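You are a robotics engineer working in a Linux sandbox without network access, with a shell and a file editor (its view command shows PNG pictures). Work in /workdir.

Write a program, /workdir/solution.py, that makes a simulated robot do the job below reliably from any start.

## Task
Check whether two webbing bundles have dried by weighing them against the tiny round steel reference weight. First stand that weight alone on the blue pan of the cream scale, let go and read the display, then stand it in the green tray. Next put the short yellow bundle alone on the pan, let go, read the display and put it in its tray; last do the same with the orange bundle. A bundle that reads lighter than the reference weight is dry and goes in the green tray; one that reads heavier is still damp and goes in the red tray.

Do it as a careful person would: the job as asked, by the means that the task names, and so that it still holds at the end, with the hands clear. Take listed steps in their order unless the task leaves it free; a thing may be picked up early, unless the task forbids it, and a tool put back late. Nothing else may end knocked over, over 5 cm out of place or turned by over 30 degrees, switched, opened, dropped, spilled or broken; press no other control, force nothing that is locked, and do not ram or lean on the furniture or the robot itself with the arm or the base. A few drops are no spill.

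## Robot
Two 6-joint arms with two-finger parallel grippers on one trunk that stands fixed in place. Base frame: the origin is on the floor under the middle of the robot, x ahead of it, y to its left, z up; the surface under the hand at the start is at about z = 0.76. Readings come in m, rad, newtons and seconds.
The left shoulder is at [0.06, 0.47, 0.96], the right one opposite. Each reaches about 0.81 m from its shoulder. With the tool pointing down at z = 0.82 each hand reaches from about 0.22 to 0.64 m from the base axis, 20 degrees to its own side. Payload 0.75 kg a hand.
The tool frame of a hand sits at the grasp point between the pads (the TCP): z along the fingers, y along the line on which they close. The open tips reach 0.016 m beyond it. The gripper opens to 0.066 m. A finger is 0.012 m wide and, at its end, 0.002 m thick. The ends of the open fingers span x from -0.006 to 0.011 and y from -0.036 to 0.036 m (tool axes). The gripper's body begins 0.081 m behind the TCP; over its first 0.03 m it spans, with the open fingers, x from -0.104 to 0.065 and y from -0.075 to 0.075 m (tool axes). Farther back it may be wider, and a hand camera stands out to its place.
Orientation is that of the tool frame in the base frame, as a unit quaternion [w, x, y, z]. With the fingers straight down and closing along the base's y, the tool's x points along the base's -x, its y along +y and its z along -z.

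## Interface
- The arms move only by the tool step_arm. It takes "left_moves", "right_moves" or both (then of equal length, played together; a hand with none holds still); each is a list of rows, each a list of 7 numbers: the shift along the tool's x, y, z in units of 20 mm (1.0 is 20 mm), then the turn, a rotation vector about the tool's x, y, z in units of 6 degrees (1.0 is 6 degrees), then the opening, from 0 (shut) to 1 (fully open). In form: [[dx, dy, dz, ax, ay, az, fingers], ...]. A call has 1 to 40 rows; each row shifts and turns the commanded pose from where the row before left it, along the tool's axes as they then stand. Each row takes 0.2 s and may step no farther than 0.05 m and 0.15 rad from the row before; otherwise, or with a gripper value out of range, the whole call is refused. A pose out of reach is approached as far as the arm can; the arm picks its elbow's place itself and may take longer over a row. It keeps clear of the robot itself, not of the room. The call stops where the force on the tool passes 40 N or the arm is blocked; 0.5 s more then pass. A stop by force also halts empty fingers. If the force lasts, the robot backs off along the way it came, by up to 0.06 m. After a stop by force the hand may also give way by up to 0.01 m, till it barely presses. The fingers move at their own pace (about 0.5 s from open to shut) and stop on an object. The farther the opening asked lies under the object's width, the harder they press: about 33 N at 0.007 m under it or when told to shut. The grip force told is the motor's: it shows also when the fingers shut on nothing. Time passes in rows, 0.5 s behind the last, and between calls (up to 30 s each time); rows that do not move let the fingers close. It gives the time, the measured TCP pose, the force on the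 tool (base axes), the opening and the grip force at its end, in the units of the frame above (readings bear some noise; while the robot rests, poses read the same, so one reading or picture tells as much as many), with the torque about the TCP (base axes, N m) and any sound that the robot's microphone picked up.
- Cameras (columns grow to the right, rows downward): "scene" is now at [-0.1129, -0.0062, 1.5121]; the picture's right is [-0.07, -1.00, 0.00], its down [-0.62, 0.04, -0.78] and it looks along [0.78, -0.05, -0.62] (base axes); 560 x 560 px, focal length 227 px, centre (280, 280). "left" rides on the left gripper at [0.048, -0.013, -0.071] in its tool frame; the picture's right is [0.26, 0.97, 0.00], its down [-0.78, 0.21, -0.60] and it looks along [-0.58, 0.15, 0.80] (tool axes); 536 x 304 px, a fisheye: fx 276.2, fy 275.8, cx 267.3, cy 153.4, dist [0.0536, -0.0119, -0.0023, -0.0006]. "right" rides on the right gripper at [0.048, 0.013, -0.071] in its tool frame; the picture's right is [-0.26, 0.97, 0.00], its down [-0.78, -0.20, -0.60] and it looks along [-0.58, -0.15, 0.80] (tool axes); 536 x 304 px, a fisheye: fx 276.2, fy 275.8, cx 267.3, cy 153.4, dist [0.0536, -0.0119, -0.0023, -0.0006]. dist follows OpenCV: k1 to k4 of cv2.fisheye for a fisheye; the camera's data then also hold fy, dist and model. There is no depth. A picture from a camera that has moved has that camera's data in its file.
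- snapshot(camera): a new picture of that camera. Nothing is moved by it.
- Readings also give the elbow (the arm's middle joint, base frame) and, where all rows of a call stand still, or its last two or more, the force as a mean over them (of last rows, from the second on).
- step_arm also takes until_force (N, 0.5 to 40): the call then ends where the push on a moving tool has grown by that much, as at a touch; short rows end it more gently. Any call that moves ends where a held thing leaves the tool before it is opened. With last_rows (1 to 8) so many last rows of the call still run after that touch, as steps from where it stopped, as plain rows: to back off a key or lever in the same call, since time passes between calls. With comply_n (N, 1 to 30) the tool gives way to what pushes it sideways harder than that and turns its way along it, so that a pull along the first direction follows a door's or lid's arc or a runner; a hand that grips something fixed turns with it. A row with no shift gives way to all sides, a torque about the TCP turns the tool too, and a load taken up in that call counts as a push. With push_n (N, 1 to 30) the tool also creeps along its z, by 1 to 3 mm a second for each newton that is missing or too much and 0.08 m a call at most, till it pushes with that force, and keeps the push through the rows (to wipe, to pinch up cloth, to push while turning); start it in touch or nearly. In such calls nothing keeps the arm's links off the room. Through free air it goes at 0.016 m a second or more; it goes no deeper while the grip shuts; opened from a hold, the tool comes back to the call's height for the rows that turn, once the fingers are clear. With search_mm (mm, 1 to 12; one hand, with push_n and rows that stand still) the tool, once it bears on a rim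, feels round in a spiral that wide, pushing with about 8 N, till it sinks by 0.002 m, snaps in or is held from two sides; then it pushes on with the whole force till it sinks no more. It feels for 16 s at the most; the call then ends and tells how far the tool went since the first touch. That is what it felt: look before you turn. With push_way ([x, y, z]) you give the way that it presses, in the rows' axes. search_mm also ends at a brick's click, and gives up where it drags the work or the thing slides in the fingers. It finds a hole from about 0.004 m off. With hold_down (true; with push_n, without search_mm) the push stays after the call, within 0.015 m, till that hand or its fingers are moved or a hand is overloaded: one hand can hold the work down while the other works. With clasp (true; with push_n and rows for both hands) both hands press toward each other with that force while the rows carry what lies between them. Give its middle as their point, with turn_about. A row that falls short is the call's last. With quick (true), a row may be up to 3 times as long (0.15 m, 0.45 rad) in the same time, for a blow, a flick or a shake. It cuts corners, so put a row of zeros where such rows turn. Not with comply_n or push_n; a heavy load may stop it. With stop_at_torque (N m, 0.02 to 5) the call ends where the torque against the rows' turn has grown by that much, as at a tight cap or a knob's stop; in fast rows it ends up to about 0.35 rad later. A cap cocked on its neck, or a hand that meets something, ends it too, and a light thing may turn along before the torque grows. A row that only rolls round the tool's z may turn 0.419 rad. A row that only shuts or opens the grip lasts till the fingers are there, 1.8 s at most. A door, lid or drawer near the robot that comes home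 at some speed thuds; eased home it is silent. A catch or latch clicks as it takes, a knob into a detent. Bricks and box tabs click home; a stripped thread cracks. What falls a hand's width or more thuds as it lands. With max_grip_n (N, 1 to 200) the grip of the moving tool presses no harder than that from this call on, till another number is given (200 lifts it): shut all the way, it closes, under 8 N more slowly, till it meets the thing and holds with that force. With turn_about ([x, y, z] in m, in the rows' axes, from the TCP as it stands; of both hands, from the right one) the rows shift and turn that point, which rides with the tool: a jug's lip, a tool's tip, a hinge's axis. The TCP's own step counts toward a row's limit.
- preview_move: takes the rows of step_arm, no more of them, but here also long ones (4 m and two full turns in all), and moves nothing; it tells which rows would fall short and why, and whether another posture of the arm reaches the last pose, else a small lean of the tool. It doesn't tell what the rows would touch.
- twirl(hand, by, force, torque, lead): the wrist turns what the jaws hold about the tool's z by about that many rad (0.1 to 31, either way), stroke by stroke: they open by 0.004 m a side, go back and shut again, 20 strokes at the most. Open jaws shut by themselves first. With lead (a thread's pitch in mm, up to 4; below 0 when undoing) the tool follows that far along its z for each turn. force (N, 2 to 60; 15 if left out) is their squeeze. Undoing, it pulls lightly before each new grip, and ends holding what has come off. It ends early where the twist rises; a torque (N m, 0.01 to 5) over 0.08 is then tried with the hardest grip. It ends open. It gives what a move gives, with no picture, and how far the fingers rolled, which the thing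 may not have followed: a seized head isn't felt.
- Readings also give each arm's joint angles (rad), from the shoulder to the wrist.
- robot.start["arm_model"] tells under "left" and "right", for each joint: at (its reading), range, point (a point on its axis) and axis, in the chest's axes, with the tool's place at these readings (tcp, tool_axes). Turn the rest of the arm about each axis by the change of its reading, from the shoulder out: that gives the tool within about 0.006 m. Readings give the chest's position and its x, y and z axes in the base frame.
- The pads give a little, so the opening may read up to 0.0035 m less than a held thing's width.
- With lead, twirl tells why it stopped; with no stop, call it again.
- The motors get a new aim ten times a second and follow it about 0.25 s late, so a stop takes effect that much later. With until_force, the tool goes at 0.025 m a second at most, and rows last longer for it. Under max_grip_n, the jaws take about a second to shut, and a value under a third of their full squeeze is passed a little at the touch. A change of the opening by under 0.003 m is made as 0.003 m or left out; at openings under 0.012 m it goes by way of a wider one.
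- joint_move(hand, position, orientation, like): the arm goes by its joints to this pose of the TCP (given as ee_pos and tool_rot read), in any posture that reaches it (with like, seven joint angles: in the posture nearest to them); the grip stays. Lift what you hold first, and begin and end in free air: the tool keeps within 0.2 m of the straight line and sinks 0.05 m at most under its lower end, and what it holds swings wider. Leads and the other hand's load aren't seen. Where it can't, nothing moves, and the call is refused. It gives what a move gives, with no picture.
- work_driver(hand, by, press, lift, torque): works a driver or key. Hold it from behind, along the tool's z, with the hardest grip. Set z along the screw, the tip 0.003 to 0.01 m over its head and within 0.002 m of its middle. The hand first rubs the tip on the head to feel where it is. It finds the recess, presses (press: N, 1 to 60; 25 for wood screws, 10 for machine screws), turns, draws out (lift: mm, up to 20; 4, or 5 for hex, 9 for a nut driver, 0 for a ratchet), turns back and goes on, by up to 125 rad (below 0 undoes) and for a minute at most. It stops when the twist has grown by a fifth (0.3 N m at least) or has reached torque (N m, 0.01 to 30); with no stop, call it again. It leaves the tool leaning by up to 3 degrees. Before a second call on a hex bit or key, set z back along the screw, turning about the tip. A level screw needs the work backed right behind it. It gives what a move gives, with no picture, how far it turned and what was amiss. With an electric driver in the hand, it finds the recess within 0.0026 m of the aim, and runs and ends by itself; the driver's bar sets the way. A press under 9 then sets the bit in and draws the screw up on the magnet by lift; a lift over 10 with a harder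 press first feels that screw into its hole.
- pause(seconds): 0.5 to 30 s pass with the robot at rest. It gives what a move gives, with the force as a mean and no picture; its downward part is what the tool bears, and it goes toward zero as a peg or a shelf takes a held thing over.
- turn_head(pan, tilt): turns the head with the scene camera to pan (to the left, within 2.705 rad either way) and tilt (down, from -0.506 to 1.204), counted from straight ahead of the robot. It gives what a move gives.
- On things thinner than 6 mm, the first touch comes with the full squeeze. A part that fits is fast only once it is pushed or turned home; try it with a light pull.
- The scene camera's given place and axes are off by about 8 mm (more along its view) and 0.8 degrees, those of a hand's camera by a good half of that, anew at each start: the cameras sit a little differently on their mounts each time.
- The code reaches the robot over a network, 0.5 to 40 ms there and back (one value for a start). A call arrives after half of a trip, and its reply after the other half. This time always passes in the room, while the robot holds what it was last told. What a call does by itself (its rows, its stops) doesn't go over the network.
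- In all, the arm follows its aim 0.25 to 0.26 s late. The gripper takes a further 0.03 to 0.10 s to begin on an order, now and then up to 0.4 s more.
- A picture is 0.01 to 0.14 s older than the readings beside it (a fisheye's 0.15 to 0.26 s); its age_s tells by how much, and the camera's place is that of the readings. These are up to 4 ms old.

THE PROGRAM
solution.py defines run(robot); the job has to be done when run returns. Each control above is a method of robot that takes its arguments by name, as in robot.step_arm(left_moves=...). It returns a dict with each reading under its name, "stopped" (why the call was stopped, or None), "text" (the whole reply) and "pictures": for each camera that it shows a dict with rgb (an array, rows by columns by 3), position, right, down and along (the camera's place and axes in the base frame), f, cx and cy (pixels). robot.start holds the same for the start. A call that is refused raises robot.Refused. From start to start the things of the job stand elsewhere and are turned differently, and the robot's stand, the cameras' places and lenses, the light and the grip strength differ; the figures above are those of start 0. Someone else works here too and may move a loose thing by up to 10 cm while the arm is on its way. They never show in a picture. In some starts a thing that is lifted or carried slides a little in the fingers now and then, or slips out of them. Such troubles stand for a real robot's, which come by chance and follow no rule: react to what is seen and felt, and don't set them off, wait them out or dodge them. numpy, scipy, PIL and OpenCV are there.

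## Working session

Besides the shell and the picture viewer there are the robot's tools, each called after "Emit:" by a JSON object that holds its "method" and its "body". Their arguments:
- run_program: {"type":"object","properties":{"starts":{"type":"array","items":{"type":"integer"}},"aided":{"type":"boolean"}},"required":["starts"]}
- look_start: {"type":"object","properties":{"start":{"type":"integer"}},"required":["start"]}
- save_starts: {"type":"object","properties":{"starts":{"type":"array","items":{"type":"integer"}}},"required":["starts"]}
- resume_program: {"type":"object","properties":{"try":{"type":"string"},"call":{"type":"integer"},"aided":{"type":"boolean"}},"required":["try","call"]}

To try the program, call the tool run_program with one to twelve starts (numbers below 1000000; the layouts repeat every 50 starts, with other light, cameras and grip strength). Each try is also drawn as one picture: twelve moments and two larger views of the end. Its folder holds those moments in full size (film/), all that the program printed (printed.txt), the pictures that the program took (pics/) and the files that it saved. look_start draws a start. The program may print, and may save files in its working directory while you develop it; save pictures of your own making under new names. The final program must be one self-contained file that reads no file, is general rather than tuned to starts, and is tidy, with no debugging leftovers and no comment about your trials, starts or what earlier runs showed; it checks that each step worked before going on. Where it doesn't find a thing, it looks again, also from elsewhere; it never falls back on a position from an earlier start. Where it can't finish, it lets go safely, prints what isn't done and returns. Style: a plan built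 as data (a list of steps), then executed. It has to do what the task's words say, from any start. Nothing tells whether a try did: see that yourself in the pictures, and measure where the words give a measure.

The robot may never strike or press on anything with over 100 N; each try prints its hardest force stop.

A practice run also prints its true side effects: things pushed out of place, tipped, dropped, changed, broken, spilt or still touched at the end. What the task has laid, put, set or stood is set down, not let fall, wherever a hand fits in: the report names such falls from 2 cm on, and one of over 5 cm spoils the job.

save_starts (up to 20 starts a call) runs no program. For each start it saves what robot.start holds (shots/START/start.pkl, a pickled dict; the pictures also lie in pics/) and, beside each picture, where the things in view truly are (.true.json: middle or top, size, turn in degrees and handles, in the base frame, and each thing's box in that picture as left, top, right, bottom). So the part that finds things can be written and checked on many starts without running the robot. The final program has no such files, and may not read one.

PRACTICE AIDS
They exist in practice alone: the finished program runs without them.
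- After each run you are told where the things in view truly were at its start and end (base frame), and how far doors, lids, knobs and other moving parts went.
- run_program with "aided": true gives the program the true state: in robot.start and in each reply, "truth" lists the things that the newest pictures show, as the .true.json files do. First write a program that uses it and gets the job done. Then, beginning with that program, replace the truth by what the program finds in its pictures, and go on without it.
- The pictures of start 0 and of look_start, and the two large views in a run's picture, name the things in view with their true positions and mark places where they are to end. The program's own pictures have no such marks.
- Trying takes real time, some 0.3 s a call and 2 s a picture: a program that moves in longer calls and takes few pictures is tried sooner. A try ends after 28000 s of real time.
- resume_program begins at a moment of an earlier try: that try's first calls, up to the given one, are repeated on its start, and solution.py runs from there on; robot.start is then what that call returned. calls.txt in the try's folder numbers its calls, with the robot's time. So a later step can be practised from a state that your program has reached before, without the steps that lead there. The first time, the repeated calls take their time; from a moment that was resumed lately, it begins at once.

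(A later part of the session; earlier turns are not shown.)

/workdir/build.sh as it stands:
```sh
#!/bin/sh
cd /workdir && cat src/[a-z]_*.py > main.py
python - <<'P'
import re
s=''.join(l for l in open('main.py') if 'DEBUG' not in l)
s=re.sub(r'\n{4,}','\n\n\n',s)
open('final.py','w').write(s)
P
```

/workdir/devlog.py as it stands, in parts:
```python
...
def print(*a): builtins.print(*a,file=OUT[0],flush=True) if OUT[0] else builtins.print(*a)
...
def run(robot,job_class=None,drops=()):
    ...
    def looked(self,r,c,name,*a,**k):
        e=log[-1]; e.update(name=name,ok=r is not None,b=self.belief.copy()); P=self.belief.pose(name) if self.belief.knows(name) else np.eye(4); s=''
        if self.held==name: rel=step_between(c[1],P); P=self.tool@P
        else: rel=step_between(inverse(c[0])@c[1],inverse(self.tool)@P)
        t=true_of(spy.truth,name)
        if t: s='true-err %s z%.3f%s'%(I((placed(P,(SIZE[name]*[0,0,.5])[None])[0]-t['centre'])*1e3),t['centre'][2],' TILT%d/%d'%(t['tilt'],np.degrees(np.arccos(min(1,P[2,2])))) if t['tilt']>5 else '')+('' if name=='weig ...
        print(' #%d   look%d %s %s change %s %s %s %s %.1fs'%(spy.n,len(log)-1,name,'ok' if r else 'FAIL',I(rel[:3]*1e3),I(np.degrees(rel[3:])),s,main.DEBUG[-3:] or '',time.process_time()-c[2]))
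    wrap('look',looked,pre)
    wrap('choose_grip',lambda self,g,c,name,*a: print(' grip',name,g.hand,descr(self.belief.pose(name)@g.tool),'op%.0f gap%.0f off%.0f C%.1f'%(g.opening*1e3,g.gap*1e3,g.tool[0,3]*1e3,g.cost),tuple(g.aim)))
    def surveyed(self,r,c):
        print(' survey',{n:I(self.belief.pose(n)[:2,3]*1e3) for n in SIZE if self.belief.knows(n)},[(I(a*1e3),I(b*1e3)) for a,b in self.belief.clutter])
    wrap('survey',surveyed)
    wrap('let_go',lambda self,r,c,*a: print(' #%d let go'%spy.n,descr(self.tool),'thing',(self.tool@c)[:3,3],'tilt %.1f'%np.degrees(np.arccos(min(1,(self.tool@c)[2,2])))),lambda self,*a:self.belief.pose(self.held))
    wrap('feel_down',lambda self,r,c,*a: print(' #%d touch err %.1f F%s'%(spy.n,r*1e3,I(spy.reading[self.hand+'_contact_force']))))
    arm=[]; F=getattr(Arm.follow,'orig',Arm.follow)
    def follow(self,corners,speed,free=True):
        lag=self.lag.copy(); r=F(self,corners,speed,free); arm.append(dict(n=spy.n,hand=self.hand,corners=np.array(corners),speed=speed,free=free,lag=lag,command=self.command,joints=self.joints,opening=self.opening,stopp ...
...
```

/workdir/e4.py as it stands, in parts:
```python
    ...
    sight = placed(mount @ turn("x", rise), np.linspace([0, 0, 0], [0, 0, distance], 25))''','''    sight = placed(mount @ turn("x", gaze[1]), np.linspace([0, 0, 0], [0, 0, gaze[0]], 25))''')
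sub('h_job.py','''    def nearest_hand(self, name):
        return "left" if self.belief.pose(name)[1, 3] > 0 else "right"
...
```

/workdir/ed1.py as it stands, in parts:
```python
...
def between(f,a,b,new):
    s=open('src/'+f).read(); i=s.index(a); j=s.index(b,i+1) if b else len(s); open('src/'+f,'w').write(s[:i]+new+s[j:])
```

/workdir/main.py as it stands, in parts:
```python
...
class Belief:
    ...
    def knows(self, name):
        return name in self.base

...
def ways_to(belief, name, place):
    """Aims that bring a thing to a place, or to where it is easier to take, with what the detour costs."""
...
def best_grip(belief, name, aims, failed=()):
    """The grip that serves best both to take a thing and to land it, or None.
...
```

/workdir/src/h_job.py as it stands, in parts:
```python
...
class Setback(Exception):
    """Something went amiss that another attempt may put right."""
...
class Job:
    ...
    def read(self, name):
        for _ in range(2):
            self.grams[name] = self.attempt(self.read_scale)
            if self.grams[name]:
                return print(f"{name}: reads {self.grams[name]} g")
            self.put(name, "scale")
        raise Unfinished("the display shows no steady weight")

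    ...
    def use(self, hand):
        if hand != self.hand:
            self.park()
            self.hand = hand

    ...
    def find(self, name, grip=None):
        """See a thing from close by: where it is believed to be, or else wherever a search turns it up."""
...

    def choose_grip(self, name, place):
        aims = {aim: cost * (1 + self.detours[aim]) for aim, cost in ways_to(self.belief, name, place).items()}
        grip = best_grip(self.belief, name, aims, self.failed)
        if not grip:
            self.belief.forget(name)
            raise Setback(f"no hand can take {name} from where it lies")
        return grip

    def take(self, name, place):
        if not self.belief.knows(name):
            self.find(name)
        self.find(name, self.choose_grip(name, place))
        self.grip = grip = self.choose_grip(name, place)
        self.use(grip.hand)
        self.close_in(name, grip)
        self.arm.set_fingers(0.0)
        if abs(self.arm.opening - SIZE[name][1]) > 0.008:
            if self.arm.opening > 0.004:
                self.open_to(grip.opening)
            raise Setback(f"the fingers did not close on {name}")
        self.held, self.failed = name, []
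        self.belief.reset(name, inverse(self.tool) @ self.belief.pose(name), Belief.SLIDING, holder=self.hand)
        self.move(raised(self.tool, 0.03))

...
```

Emit:
{"method": "run_program", "body": {"starts": [11,13,15,16,17,18], "aided": true}}

```text
start 11: the program ran to its end; ended at 756 s after 483 calls; force stops 0; side effects: webbing bundle was dropped, not set down; webbing bundle was dropped, not set down; webbing bundle was let fall 15 cm into its place; webbing bundle was let fall 13 cm into its place; picture: runs/016_start11/film.png
truly, at the start (base frame, m): check weight middle [0.368, -0.472, 0.78], turned 96.0 degrees; counting scale pan top [0.58, 0.043, 0.864], turned -90.0 degrees; green pass tray top [0.45, -0.28, 0.764], turned 90.0 degrees; webbing bundle middle [0.467, -0.492, 0.772], turned -89.0 degrees; webbing bundle middle [0.334, 0.325, 0.775], turned 110.0 degrees; red reject tray top [0.52, 0.33, 0.764], turned 90.0 degrees; counting scale tare button middle [0.383, -0.047, 0.829], slid to -0.0 (shut 0.0, open 0.004); counting scale middle [0.525, 0.043, 0.812], turned -90.0 degrees; pass tray middle [0.45, -0.28, 0.79], turned 90.0 degrees
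truly, at the end (base frame, m): check weight middle [0.368, -0.472, 0.78], turned 96.0 degrees; counting scale pan top [0.58, 0.043, 0.864], turned -90.0 degrees; green pass tray top [0.456, -0.276, 0.764], turned 90.0 degrees; webbing bundle middle [0.456, -0.235, 0.776], turned 165.0 degrees; webbing bundle middle [0.506, 0.332, 0.779], turned 89.0 degrees; red reject tray top [0.521, 0.33, 0.764], turned 90.0 degrees; pass tray middle [0.456, -0.276, 0.79], turned 90.0 degrees; reject tray middle [0.521, 0.33, 0.79], turned 90.0 degrees
truly, parts that move: counting scale tare button slides from 0 (shut) to 4 (open) mm: -0 at the start, -0 to -0 on the way, -0 at the end
DROPPED yellow to scale at 0.20: ([0.465, -0.493, 0.772], -89.0, 0, [0.76, 0.785])
DROPPED yellow to scale at 0.05: ([0.468, -0.494, 0.772], -88.0, 0, [0.76, 0.785])
DROPPED yellow to scale at 0.08: ([0.469, -0.495, 0.772], -88.0, 0, [0.76, 0.785])
yellow: set down, scale
DROPPED yellow to green at 0.56: ([0.516, -0.098, 0.876], -156.0, 0, [0.864, 0.889])
setback: no hand can take yellow from where it lies
DROPPED yellow to green at 0.85: ([0.479, -0.205, 0.776], 180.0, 0, [0.764, 0.789])
DROPPED yellow to green at 0.58: ([0.48, -0.205, 0.776], 179.0, 0, [0.764, 0.789])
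yellow: set down, green
DROPPED orange to scale at 0.35: ([0.331, 0.327, 0.775], 109.0, 0, [0.76, 0.79])
setback: no hand can take orange from where it lies
DROPPED orange to scale at 0.32: ([0.328, 0.327, 0.775], 109.0, 0, [0.76, 0.79])
DROPPED orange to scale at 0.48: ([0.354, 0.305, 0.775], 102.0, 0, [0.76, 0.79])
setback: no hand can take orange from where it lies
orange: set down, scale
DROPPED orange to red at 0.67: ([0.584, 0.33, 0.779], 89.0, 0, [0.764, 0.794])
DROPPED orange to red at 0.82: ([0.516, 0.336, 0.779], -173.0, 0, [0.764, 0.794])
DROPPED orange to red at 0.59: ([0.511, 0.335, 0.779], 148.0, 0, [0.764, 0.794])
orange: set down, red
calls 483 pictures 143 time 756.0

start 13: the program ran to its end; ended at 345 s after 182 calls; force stops 0; side effects: webbing bundle tipped; webbing bundle tipped; webbing bundle was dropped, not set down; webbing bundle was dropped, not set down; webbing bundle was let fall 17 cm into its place; webbing bundle was let fall 10 cm into its place; picture: runs/016_start13/film.png
truly, at the start (base frame, m): check weight middle [0.339, -0.454, 0.78], turned -2.0 degrees; counting scale pan top [0.58, 0.042, 0.864], turned -90.0 degrees; green pass tray top [0.45, -0.28, 0.764], turned 90.0 degrees; webbing bundle middle [0.475, -0.455, 0.772], turned 170.0 degrees; webbing bundle middle [0.35, 0.32, 0.775], turned 90.0 degrees; red reject tray top [0.52, 0.33, 0.764], turned 90.0 degrees; counting scale tare button middle [0.383, -0.048, 0.829], slid to -0.0 (shut 0.0, open 0.004); counting scale middle [0.525, 0.042, 0.812], turned -90.0 degrees; pass tray middle [0.45, -0.28, 0.79], turned 90.0 degrees; reject tray middle [0.52, 0.33, 0.79], turned 90.0 degrees; webbing bundle middle [0.679, -0.28,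 0.864], turned 92.0 degrees; webbing bundle middle [0.679, -0.28, 0.784], turned 90.0 degrees
truly, at the end (base frame, m): check weight middle [0.339, -0.454, 0.78], turned -2.0 degrees; counting scale pan top [0.58, 0.042, 0.864], turned -90.0 degrees; green pass tray top [0.45, -0.28, 0.764], turned 90.0 degrees; webbing bundle middle [0.421, -0.263, 0.776], turned -4.0 degrees; webbing bundle middle [0.454, 0.252, 0.837], turned 90.0 degrees; red reject tray top [0.522, 0.33, 0.764], turned 90.0 degrees; pass tray middle [0.45, -0.28, 0.79], turned 90.0 degrees; reject tray middle [0.522, 0.33, 0.79], turned 90.0 degrees
truly, parts that move: counting scale tare button slides from 0 (shut) to 4 (open) mm: -0 at the start, -0 to -0 on the way, -0 at the end
DROPPED yellow to scale at 0.40: ([0.472, -0.458, 0.772], 170.0, 0, [0.76, 0.785])
setback: no hand can take yellow from where it lies
DROPPED yellow to scale at 0.77: ([0.421, -0.263, 0.776], -4.0, 180, [0.764, 0.789])
unfinished tilted
DROPPED orange to scale at 0.34: ([0.35, 0.321, 0.775], 91.0, 0, [0.76, 0.79])
setback: no hand can take orange from where it lies
DROPPED orange to scale at 0.53: ([0.366, 0.306, 0.775], 96.0, 0, [0.76, 0.79])
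DROPPED orange to scale at 0.76: ([0.454, 0.252, 0.837], 90.0, 40, [0.764, 0.91])
unfinished tilted
calls 182 pictures 56 time 345.2

start 15: the program ran to its end; ended at 200 s after 101 calls; force stops 0; side effects: webbing bundle tipped; webbing bundle tipped; webbing bundle was dropped, not set down; webbing bundle was dropped, not set down; webbing bundle was let fall 14 cm into its place; webbing bundle was let fall 16 cm into its place; picture: runs/016_start15/film.png
truly, at the start (base frame, m): check weight middle [0.341, -0.535, 0.78], turned 29.0 degrees; counting scale pan top [0.58, -0.008, 0.864], turned -90.0 degrees; green pass tray top [0.45, -0.33, 0.764], turned 90.0 degrees; webbing bundle middle [0.475, -0.505, 0.772], turned 170.0 degrees; webbing bundle middle [0.335, 0.331, 0.775], turned 101.0 degrees; red reject tray top [0.52, 0.28, 0.764], turned 90.0 degrees; counting scale tare button middle [0.383, -0.098, 0.829], slid to -0.0 (shut 0.0, open 0.004); counting scale middle [0.525, -0.008, 0.812], turned -90.0 degrees; pass tray middle [0.45, -0.33, 0.79], turned 90.0 degrees; webbing bundle middle [0.679, -0.33, 0.864], turned 92.0 degrees; reject tray middle [0.52, 0.28, 0.79], turned 90.0 degrees; webbing bundle middle [0.679, -0.33, 0.784], turned 90.0 degrees; webbing bundle middle [0.649, -0.635, 0.864], turned 88.0 degrees; webbing bundle middle [0.79, -0.33, 0.864], turned 91.0 degrees; webbing bundle middle [0.79, -0.33, 0.824], turned -179.0 degrees; webbing bundle middle [0.79, -0.403, 0.824], turned 178.0 degrees
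truly, at the end (base frame, m): check weight middle [0.341, -0.535, 0.78], turned 29.0 degrees; counting scale pan top [0.58, -0.008, 0.864], turned -90.0 degrees; green pass tray top [0.45, -0.33, 0.764], turned 90.0 degrees; webbing bundle middle [0.508, -0.492, 0.806], turned -160.0 degrees; webbing bundle middle [0.52, 0.297, 0.779], turned 104.0 degrees; red reject tray top [0.52, 0.28, 0.764], turned 90.0 degrees; pass tray middle [0.45, -0.33, 0.79], turned 90.0 degrees; reject tray middle [0.52, 0.28, 0.79], turned 90.0 degrees; counting scale tare button middle [0.383, -0.098, 0.829], slid to -0.0 (shut 0.0, open 0.004)
truly, parts that move: counting scale tare button slides from 0 (shut) to 4 (open) mm: -0 at the start, -0 to -0 on the way, -0 at the end
DROPPED yellow to scale at 0.45: ([0.508, -0.492, 0.806], -160.0, 47, [0.76, 0.851])
unfinished tilted
DROPPED orange to scale at 0.09: ([0.338, 0.332, 0.775], 101.0, 0, [0.76, 0.79])
DROPPED orange to scale at 0.61: ([0.52, 0.297, 0.779], 104.0, 180, [0.764, 0.794])
unfinished tilted
calls 101 pictures 32 time 199.9

start 16: the program ran to its end; ended at 558 s after 301 calls; force stops 0; side effects: webbing bundle tipped; webbing bundle was dropped, not set down; webbing bundle was dropped, not set down; webbing bundle was let fall 16 cm into its place; webbing bundle was let fall 12 cm into its place; picture: runs/016_start16/film.png
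truly, at the start (base frame, m): check weight middle [0.338, -0.485, 0.78], turned -78.0 degrees; counting scale pan top [0.58, -0.008, 0.864], turned -90.0 degrees; green pass tray top [0.45, -0.33, 0.764], turned 90.0 degrees; webbing bundle middle [0.493, -0.55, 0.772], turned 89.0 degrees; webbing bundle middle [0.35, 0.27, 0.775], turned 90.0 degrees; red reject tray top [0.52, 0.28, 0.764], turned 90.0 degrees; counting scale tare button middle [0.383, -0.098, 0.829], slid to -0.0 (shut 0.0, open 0.004); counting scale middle [0.525, -0.008, 0.812], turned -90.0 degrees; pass tray middle [0.45, -0.33, 0.79], turned 90.0 degrees; webbing bundle middle [0.679, -0.33, 0.864], turned 92.0 degrees; reject tray middle [0.52, 0.28, 0.79], turned 90.0 degrees; webbing bundle middle [0.679, -0.33, 0.784], turned 90.0 degrees; webbing bundle middle [0.79, -0.33, 0.864], turned 91.0 degrees
truly, at the end (base frame, m): check weight middle [0.338, -0.485, 0.78], turned -78.0 degrees; counting scale pan top [0.58, -0.008, 0.864], turned -90.0 degrees; green pass tray top [0.45, -0.33, 0.764], turned 90.0 degrees; webbing bundle middle [0.526, -0.5, 0.809], turned 56.0 degrees; webbing bundle middle [0.594, 0.235, 0.817], turned -16.0 degrees; red reject tray top [0.531, 0.28, 0.764], turned 90.0 degrees; pass tray middle [0.45, -0.33, 0.79], turned 90.0 degrees; reject tray middle [0.531, 0.28, 0.79], turned 90.0 degrees; counting scale tare button middle [0.383, -0.098, 0.829], slid to -0.0 (shut 0.0, open 0.004)
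truly, parts that move: counting scale tare button slides from 0 (shut) to 4 (open) mm: -0 at the start, -0 to -0 on the way, -0 at the end
setback: yellow is not seen where it was
DROPPED yellow to scale at 0.22: ([0.407, -0.556, 0.772], 88.0, 0, [0.76, 0.785])
DROPPED yellow to scale at 0.69: ([0.526, -0.5, 0.809], 56.0, 30, [0.76, 0.859])
unfinished tilted
DROPPED orange to scale at 0.43: ([0.367, 0.255, 0.775], 89.0, 0, [0.76, 0.79])
setback: no hand can take orange from where it lies
setback: no hand can take orange from where it lies
setback: no hand can take orange from where it lies
DROPPED orange to scale at 0.33: ([0.363, 0.257, 0.775], 90.0, 0, [0.76, 0.79])
setback: no hand can take orange from where it lies
DROPPED orange to scale at 0.15: ([0.363, 0.257, 0.775], 89.0, 0, [0.76, 0.79])
orange: set down, scale
DROPPED orange to red at 0.24: ([0.566, 0.102, 0.879], -4.0, 0, [0.864, 0.894])
setback: no hand can take orange from where it lies
DROPPED orange to red at 0.41: ([0.594, 0.235, 0.817], -16.0, 157, [0.764, 0.87])
unfinished tilted
calls 301 pictures 99 time 558.0

start 17: the program ran to its end; ended at 196 s after 97 calls; force stops 0; side effects: webbing bundle tipped; webbing bundle tipped; webbing bundle was dropped, not set down; webbing bundle was dropped, not set down; webbing bundle was let fall 17 cm into its place; webbing bundle was let fall 16 cm into its place; picture: runs/016_start17/film.png
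truly, at the start (base frame, m): check weight middle [0.362, -0.515, 0.78], turned -78.0 degrees; counting scale pan top [0.58, -0.008, 0.864], turned -90.0 degrees; green pass tray top [0.45, -0.33, 0.764], turned 90.0 degrees; webbing bundle middle [0.475, -0.505, 0.772], turned 170.0 degrees; webbing bundle middle [0.332, 0.279, 0.775], turned 87.0 degrees; red reject tray top [0.52, 0.28, 0.764], turned 90.0 degrees; counting scale tare button middle [0.383, -0.098, 0.829], slid to -0.0 (shut 0.0, open 0.004); pass tray middle [0.45, -0.33, 0.79], turned 90.0 degrees; counting scale middle [0.525, -0.008, 0.812], turned -90.0 degrees; webbing bundle middle [0.679, -0.33, 0.864], turned 92.0 degrees; webbing bundle middle [0.679, -0.33, 0.784], turned 90.0 degrees; reject tray middle [0.52, 0.28, 0.79], turned 90.0 degrees
truly, at the end (base frame, m): check weight middle [0.362, -0.515, 0.78], turned -78.0 degrees; counting scale pan top [0.58, -0.008, 0.864], turned -90.0 degrees; green pass tray top [0.45, -0.33, 0.764], turned 90.0 degrees; webbing bundle middle [0.431, -0.352, 0.776], turned -8.0 degrees; webbing bundle middle [0.304, 0.258, 0.775], turned 62.0 degrees; red reject tray top [0.521, 0.28, 0.764], turned 90.0 degrees; pass tray middle [0.45, -0.33, 0.79], turned 90.0 degrees; counting scale tare button middle [0.383, -0.098, 0.829], slid to -0.0 (shut 0.0, open 0.004); reject tray middle [0.521, 0.28, 0.79], turned 90.0 degrees
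truly, parts that move: counting scale tare button slides from 0 (shut) to 4 (open) mm: -0 at the start, -0 to -0 on the way, -0 at the end
DROPPED yellow to scale at 0.67: ([0.431, -0.352, 0.776], -8.0, 180, [0.764, 0.789])
unfinished tilted
DROPPED orange to scale at 0.58: ([0.304, 0.258, 0.775], 62.0, 180, [0.76, 0.79])
unfinished tilted
calls 97 pictures 32 time 195.7

start 18: the program ran to its end; ended at 454 s after 254 calls; force stops 0; side effects: webbing bundle tipped; webbing bundle tipped; webbing bundle was dropped, not set down; webbing bundle was dropped, not set down; webbing bundle was let fall 12 cm into its place; webbing bundle was let fall 16 cm into its place; picture: runs/016_start18/film.png
truly, at the start (base frame, m): check weight middle [0.311, -0.488, 0.78], turned -80.0 degrees; counting scale pan top [0.58, -0.007, 0.864], turned -90.0 degrees; green pass tray top [0.45, -0.33, 0.764], turned 90.0 degrees; webbing bundle middle [0.475, -0.505, 0.772], turned 170.0 degrees; webbing bundle middle [0.327, 0.282, 0.775], turned 91.0 degrees; red reject tray top [0.52, 0.28, 0.764], turned 90.0 degrees; counting scale tare button middle [0.383, -0.097, 0.829], slid to -0.0 (shut 0.0, open 0.004); counting scale middle [0.525, -0.007, 0.812], turned -90.0 degrees; pass tray middle [0.45, -0.33, 0.79], turned 90.0 degrees; reject tray middle [0.52, 0.28, 0.79], turned 90.0 degrees
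truly, at the end (base frame, m): check weight middle [0.311, -0.488, 0.78], turned -80.0 degrees; counting scale pan top [0.58, -0.007, 0.864], turned -90.0 degrees; green pass tray top [0.45, -0.33, 0.764], turned 90.0 degrees; webbing bundle middle [0.487, -0.491, 0.817], turned 169.0 degrees; webbing bundle middle [0.576, 0.265, 0.794], turned -63.0 degrees; red reject tray top [0.525, 0.28, 0.764], turned 91.0 degrees; pass tray middle [0.45, -0.33, 0.79], turned 90.0 degrees; reject tray middle [0.525, 0.28, 0.79], turned 91.0 degrees; counting scale tare button middle [0.383, -0.097, 0.829], slid to -0.0 (shut 0.0, open 0.004)
truly, parts that move: counting scale tare button slides from 0 (shut) to 4 (open) mm: -0 at the start, -0 to -0 on the way, -0 at the end
DROPPED yellow to scale at 0.44: ([0.487, -0.491, 0.817], 169.0, 38, [0.76, 0.875])
unfinished tilted
DROPPED orange to scale at 0.45: ([0.368, 0.262, 0.775], 86.0, 0, [0.76, 0.79])
setback: no hand can take orange from where it lies
setback: no hand can take orange from where it lies
DROPPED orange to scale at 0.33: ([0.362, 0.26, 0.775], 86.0, 0, [0.76, 0.79])
setback: no hand can take orange from where it lies
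DROPPED orange to scale at 0.39: ([0.36, 0.258, 0.775], 87.0, 0, [0.76, 0.79])
setback: no hand can take orange from where it lies
orange: set down, scale
DROPPED orange to red at 0.08: ([0.563, 0.091, 0.879], 1.0, 0, [0.864, 0.894])
DROPPED orange to red at 0.77: ([0.576, 0.265, 0.794], -63.0, 90, [0.764, 0.824])
unfinished tilted
calls 254 pictures 81 time 454.0
```

```bash
cd /workdir && python - <<'E'
from ed1 import *
between('h_job.py','    def choose_grip','        self.use(grip.hand)\n        self.close_in','''    def choose_grip(self, name, place):
        aims = {aim: cost * (1 + self.detours[aim]) for aim, cost in ways_to(self.belief, name, place).items()}
        return best_grip(self.belief, name, aims, self.failed)

    def take(self, name, place):
        if not self.belief.knows(name):
            self.find(name)
        self.find(name, self.choose_grip(name, place))
        self.grip = grip = self.choose_grip(name, place)
        if not grip:
            raise Setback(f"no hand can take {name} from where it lies")
''')
s=open('devlog.py').read()
s=s.replace("lambda self,g,c,name,*a: print(' grip',","lambda self,g,c,name,*a: print(' no grip') if g is None else print(' grip',")
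open('devlog.py','w').write(s)
E
./build.sh; cp dev_solution.py solution.py
```

```text
(no output)
```

Emit:
{"method": "run_program", "body": {"starts": [4,14,27,54,64], "aided": true}}

```text
start 4: the program ran to its end; ended at 411 s after 262 calls; force stops 0; side effects: none; picture: runs/017_start4/film.png
truly, at the start (base frame, m): check weight middle [0.321, -0.439, 0.78], turned -124.0 degrees; counting scale pan top [0.58, 0.042, 0.864], turned -90.0 degrees; green pass tray top [0.45, -0.28, 0.764], turned 90.0 degrees; webbing bundle middle [0.475, -0.455, 0.772], turned 170.0 degrees; webbing bundle middle [0.332, 0.343, 0.775], turned 84.0 degrees; red reject tray top [0.52, 0.33, 0.764], turned 90.0 degrees; counting scale tare button middle [0.383, -0.048, 0.829], slid to -0.0 (shut 0.0, open 0.004); pass tray middle [0.45, -0.28, 0.79], turned 90.0 degrees; counting scale middle [0.525, 0.042, 0.812], turned -90.0 degrees; webbing bundle middle [0.679, -0.28, 0.864], turned 92.0 degrees
truly, at the end (base frame, m): check weight middle [0.442, -0.202, 0.784], turned -81.0 degrees; counting scale pan top [0.58, 0.043, 0.864], turned -90.0 degrees; green pass tray top [0.453, -0.278, 0.764], turned 90.0 degrees; webbing bundle middle [0.463, -0.309, 0.776], turned 135.0 degrees; webbing bundle middle [0.542, 0.315, 0.779], turned -88.0 degrees; red reject tray top [0.522, 0.329, 0.764], turned 90.0 degrees; pass tray middle [0.453, -0.278, 0.79], turned 90.0 degrees; reject tray middle [0.522, 0.329, 0.79], turned 90.0 degrees
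truly, parts that move: counting scale tare button slides from 0 (shut) to 4 (open) mm: -0 at the start, -0 to -0 on the way, -0 at the end
weight: set down, scale
weight: reads 100 g
weight: set down, green
yellow: set down, scale
yellow: reads 72 g
yellow: set down, green
orange: set down, scale
orange: reads 160 g
orange: set down, red
Done: weight in the green tray, yellow in the green tray, orange in the red tray
calls 262 pictures 76 time 411.4

start 14: the program ran to its end; ended at 510 s after 322 calls; force stops 0; side effects: none; picture: runs/017_start14/film.png
truly, at the start (base frame, m): check weight middle [0.34, -0.386, 0.78], turned -131.0 degrees; counting scale pan top [0.58, 0.092, 0.864], turned -90.0 degrees; green pass tray top [0.45, -0.23, 0.764], turned 90.0 degrees; webbing bundle middle [0.475, -0.405, 0.772], turned 170.0 degrees; webbing bundle middle [0.341, 0.433, 0.775], turned -86.0 degrees; red reject tray top [0.52, 0.38, 0.764], turned 90.0 degrees; counting scale tare button middle [0.383, 0.002, 0.829], slid to -0.0 (shut 0.0, open 0.004); pass tray middle [0.45, -0.23, 0.79], turned 90.0 degrees; counting scale middle [0.525, 0.092, 0.812], turned -90.0 degrees
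truly, at the end (base frame, m): check weight middle [0.434, -0.147, 0.784], turned -144.0 degrees; counting scale pan top [0.58, 0.093, 0.864], turned -90.0 degrees; green pass tray top [0.453, -0.228, 0.764], turned 90.0 degrees; webbing bundle middle [0.485, -0.197, 0.776], turned -121.0 degrees; webbing bundle middle [0.535, 0.382, 0.779], turned -91.0 degrees; red reject tray top [0.52, 0.38, 0.764], turned 90.0 degrees; pass tray middle [0.453, -0.228, 0.79], turned 90.0 degrees; reject tray middle [0.52, 0.38, 0.79], turned 90.0 degrees
truly, parts that move: counting scale tare button slides from 0 (shut) to 4 (open) mm: -0 at the start, -0 to -0 on the way, -0 at the end
weight: set down, scale
weight: reads 100 g
setback: weight is not seen where it was
setback: weight is not seen where it was
weight: set down, green
yellow: set down, scale
yellow: reads 72 g
yellow: set down, green
orange: set down, scale
orange: reads 160 g
orange: set down, red
Done: weight in the green tray, yellow in the green tray, orange in the red tray
calls 322 pictures 91 time 509.9

start 27: the program ran to its end; ended at 420 s after 266 calls; force stops 0; side effects: none; picture: runs/017_start27/film.png
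truly, at the start (base frame, m): check weight middle [0.312, -0.402, 0.78], turned 177.0 degrees; counting scale pan top [0.58, 0.042, 0.864], turned -90.0 degrees; green pass tray top [0.45, -0.28, 0.764], turned 90.0 degrees; webbing bundle middle [0.475, -0.455, 0.772], turned 170.0 degrees; webbing bundle middle [0.32, 0.379, 0.775], turned -85.0 degrees; red reject tray top [0.52, 0.33, 0.764], turned 90.0 degrees; counting scale tare button middle [0.383, -0.048, 0.829], slid to -0.0 (shut 0.0, open 0.004); counting scale middle [0.525, 0.042, 0.812], turned -90.0 degrees; reject tray middle [0.52, 0.33, 0.79], turned 90.0 degrees; pass tray middle [0.45, -0.28, 0.79], turned 90.0 degrees
truly, at the end (base frame, m): check weight middle [0.457, -0.205, 0.784], turned -138.0 degrees; counting scale pan top [0.58, 0.043, 0.864], turned -90.0 degrees; green pass tray top [0.453, -0.279, 0.764], turned 90.0 degrees; webbing bundle middle [0.465, -0.307, 0.776], turned 137.0 degrees; webbing bundle middle [0.537, 0.335, 0.779], turned -89.0 degrees; red reject tray top [0.522, 0.329, 0.764], turned 90.0 degrees; pass tray middle [0.453, -0.279, 0.79], turned 90.0 degrees; reject tray middle [0.522, 0.329, 0.79], turned 90.0 degrees
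truly, parts that move: counting scale tare button slides from 0 (shut) to 4 (open) mm: -0 at the start, -0 to -0 on the way, -0 at the end
weight: set down, scale
weight: reads 100 g
weight: set down, green
yellow: set down, scale
yellow: reads 72 g
yellow: set down, green
orange: set down, scale
orange: reads 160 g
orange: set down, red
Done: weight in the green tray, yellow in the green tray, orange in the red tray
calls 266 pictures 78 time 419.8

start 54: the program ran to its end; ended at 399 s after 256 calls; force stops 0; side effects: none; picture: runs/017_start54/film.png
truly, at the start (base frame, m): check weight middle [0.321, -0.439, 0.78], turned -124.0 degrees; counting scale pan top [0.58, 0.042, 0.864], turned -90.0 degrees; green pass tray top [0.45, -0.28, 0.764], turned 90.0 degrees; webbing bundle middle [0.475, -0.455, 0.772], turned 170.0 degrees; webbing bundle middle [0.332, 0.343, 0.775], turned 84.0 degrees; red reject tray top [0.52, 0.33, 0.764], turned 90.0 degrees; counting scale tare button middle [0.383, -0.048, 0.829], slid to -0.0 (shut 0.0, open 0.004); pass tray middle [0.45, -0.28, 0.79], turned 90.0 degrees; counting scale middle [0.525, 0.042, 0.812], turned -90.0 degrees; reject tray middle [0.52, 0.33, 0.79], turned 90.0 degrees; webbing bundle middle [0.679, -0.28, 0.864], turned 92.0 degrees; webbing bundle middle [0.679, -0.28, 0.784], turned 90.0 degrees
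truly, at the end (base frame, m): check weight middle [0.44, -0.203, 0.784], turned -107.0 degrees; counting scale pan top [0.58, 0.043, 0.864], turned -90.0 degrees; green pass tray top [0.454, -0.278, 0.764], turned 90.0 degrees; webbing bundle middle [0.466, -0.305, 0.776], turned 135.0 degrees; webbing bundle middle [0.548, 0.318, 0.779], turned -91.0 degrees; red reject tray top [0.522, 0.329, 0.764], turned 90.0 degrees; pass tray middle [0.454, -0.278, 0.79], turned 90.0 degrees; reject tray middle [0.522, 0.329, 0.79], turned 90.0 degrees
truly, parts that move: counting scale tare button slides from 0 (shut) to 4 (open) mm: -0 at the start, -0 to -0 on the way, -0 at the end
weight: set down, scale
weight: reads 100 g
weight: set down, green
yellow: set down, scale
yellow: reads 72 g
yellow: set down, green
orange: set down, scale
orange: reads 160 g
orange: set down, red
Done: weight in the green tray, yellow in the green tray, orange in the red tray
calls 256 pictures 75 time 398.5

start 64: the program ran to its end; ended at 465 s after 298 calls; force stops 0; side effects: none; picture: runs/017_start64/film.png
truly, at the start (base frame, m): check weight middle [0.34, -0.386, 0.78], turned -131.0 degrees; counting scale pan top [0.58, 0.093, 0.864], turned -90.0 degrees; green pass tray top [0.45, -0.23, 0.764], turned 90.0 degrees; webbing bundle middle [0.475, -0.405, 0.772], turned 170.0 degrees; webbing bundle middle [0.341, 0.433, 0.775], turned -86.0 degrees; red reject tray top [0.52, 0.38, 0.764], turned 90.0 degrees; counting scale tare button middle [0.383, 0.003, 0.829], slid to -0.0 (shut 0.0, open 0.004); counting scale middle [0.525, 0.093, 0.812], turned -90.0 degrees; pass tray middle [0.45, -0.23, 0.79], turned 90.0 degrees; reject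 tray middle [0.52, 0.38, 0.79], turned 90.0 degrees
truly, at the end (base frame, m): check weight middle [0.441, -0.152, 0.784], turned -116.0 degrees; counting scale pan top [0.58, 0.093, 0.864], turned -90.0 degrees; green pass tray top [0.453, -0.228, 0.764], turned 90.0 degrees; webbing bundle middle [0.471, -0.269, 0.776], turned 150.0 degrees; webbing bundle middle [0.535, 0.383, 0.779], turned -90.0 degrees; red reject tray top [0.52, 0.38, 0.764], turned 90.0 degrees; reject tray middle [0.52, 0.38, 0.79], turned 90.0 degrees; pass tray middle [0.453, -0.228, 0.79], turned 90.0 degrees; webbing bundle middle [0.649, -0.535, 0.864], turned 88.0 degrees; block weight middle [0.39, -0.75, 0.81], turned 90.0 degrees
truly, parts that move: counting scale tare button slides from 0 (shut) to 4 (open) mm: -0 at the start, -0 to -0 on the way, -0 at the end
weight: set down, scale
weight: reads 100 g
weight: set down, green
yellow: set down, scale
yellow: reads 72 g
yellow: set down, green
orange: set down, scale
orange: reads 160 g
orange: set down, red
Done: weight in the green tray, yellow in the green tray, orange in the red tray
calls 298 pictures 84 time 464.6
```

```bash
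cd /workdir && grep -B7 -A1 "not seen" runs/017_start14/dev.txt | cut -c1-190; grep -c FAIL runs/017*/dev.txt; grep -h FAIL runs/017*/dev.txt | cut -c1-170
```

```text
 grip weight right [ 0.511 -0.009  0.89 ] h45 t27 r0 op56 gap16 off-1 C0.5 ('green', (), False)
 #61 r trav [ 0.473 -0.041  0.963] h45 t20 r0 err [-0.7 2.0 -2.0] rot [-0.2 0.4 -0.2] F[12.6 14.5 2.1] op66.0
 #62   look17 weight ok change [74.7 15.6 6.4] [0.5 -0.5 -0.0] true-err [0.8 -4.8 0.0] z0.884 [(0.02, 0.04), (0.004, 0.49)] 0.5s
 #64   look18 weight ok change [-0.2 0.1 0.1] [0.1 0.0 0.0] true-err [0.5 -5.0 0.0] z0.884 [(0.02, 0.53)] 0.1s
 grip weight right [0.581 0.003 0.889] h45 t42 r0 op56 gap16 off-3 C1.4 ('green', (), False)
 #65 r trav [ 0.564 -0.015  0.975] h45 t42 r0 err [-1.4 0.0 8.1] rot [-0.0 -0.2 -0.1] F[-14.1 -11.5 -2.2] op66.0
 #67   look19 weight FAIL change [0.0 0.0 -0.0] [0.0 -0.0 0.0] true-err [0.5 -5.0 0.0] z0.884 [(0.02, 0.19)] 0.1s
>> setback: weight is not seen where it was
 #68 r move [ 0.563 -0.014  1.024] h45 t43 r-0 err [-0.5 -0.8 1.8] rot [0.0 0.3 0.1] F[-22.4 -20.4 -8.1] op55.9
 grip weight right [0.581 0.004 0.889] h30 t42 r0 op56 gap16 off-4 C1.9 ('green', (), False)
 #70 r trav [ 0.527 -0.022  0.952] h30 t30 r0 err [2.0 1.8 5.9] rot [-0.3 -0.6 0.2] F[0.2 0.5 -0.2] op55.9
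 #72   look20 weight ok change [1.4 -1.2 0.6] [-0.1 0.1 -0.2] true-err [1.1 -4.5 0.0] z0.884 [(0.02, 0.53)] 0.1s
 #74   look21 weight ok change [0.3 -0.0 -0.2] [-0.3 -0.2 0.2] true-err [1.2 -4.3 0.0] z0.884 [(0.02, 0.48)] 0.1s
 grip weight right [0.581 0.004 0.889] h30 t42 r0 op56 gap16 off-4 C2.0 ('green', (), False)
 #75 r trav [ 0.56  -0.008  0.975] h30 t42 r0 err [-0.3 0.8 0.6] rot [0.0 -0.1 0.0] F[8.9 11.5 2.7] op66.0
 #77   look22 weight FAIL change [0.0 -0.0 0.0] [0.0 -0.0 -0.0] true-err [1.2 -4.3 0.0] z0.884 [(0.02, 0.31)] 0.0s
>> setback: weight is not seen where it was
 #78 r move [ 0.559 -0.007  1.015] h30 t42 r0 err [-0.1 -1.0 -0.2] rot [0.1 -0.1 0.2] F[-22.1 -22.9 -7.2] op55.9
runs/017_start14/dev.txt:3
runs/017_start27/dev.txt:2
runs/017_start4/dev.txt:1
runs/017_start54/dev.txt:0
runs/017_start64/dev.txt:0
 #67   look19 weight FAIL change [0.0 0.0 -0.0] [0.0 -0.0 0.0] true-err [0.5 -5.0 0.0] z0.884 [(0.02, 0.19)] 0.1s
 #77   look22 weight FAIL change [0.0 -0.0 0.0] [0.0 -0.0 -0.0] true-err [1.2 -4.3 0.0] z0.884 [(0.02, 0.31)] 0.0s
 #100   look30 weight FAIL change [0.0 0.0 -0.0] [0.0 -0.0 0.0] true-err [3.7 -5.5 0.0] z0.884  0.1s
 #16   look4 weight FAIL change [8.9 -6.3 -4.1] [-0.4 -0.2 -0.6] true-err [-312.0 402.0 -760.0] z0.780 [(0.004, 0.34), ('side', 0.16, 0.07)] 0.6s
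 #22   look6 weight FAIL change [-5.5 3.4 5.1] [0.1 0.3 -0.3] true-err [-312.0 402.0 -760.0] z0.780 [('o', 0.016, 0.85, True), (0.004, 0.23), ('side', 0.14, 0.15)] 0.9s
 #18   look5 weight FAIL change [-0.3 -1.0 1.0] [-0.1 -0.3 0.0] true-err [-37.6 69.5 0.0] z0.780 [(0.02, 0.09), (0.004, 0.3), ('side', 0.17, 0.1)] 1.6s
```

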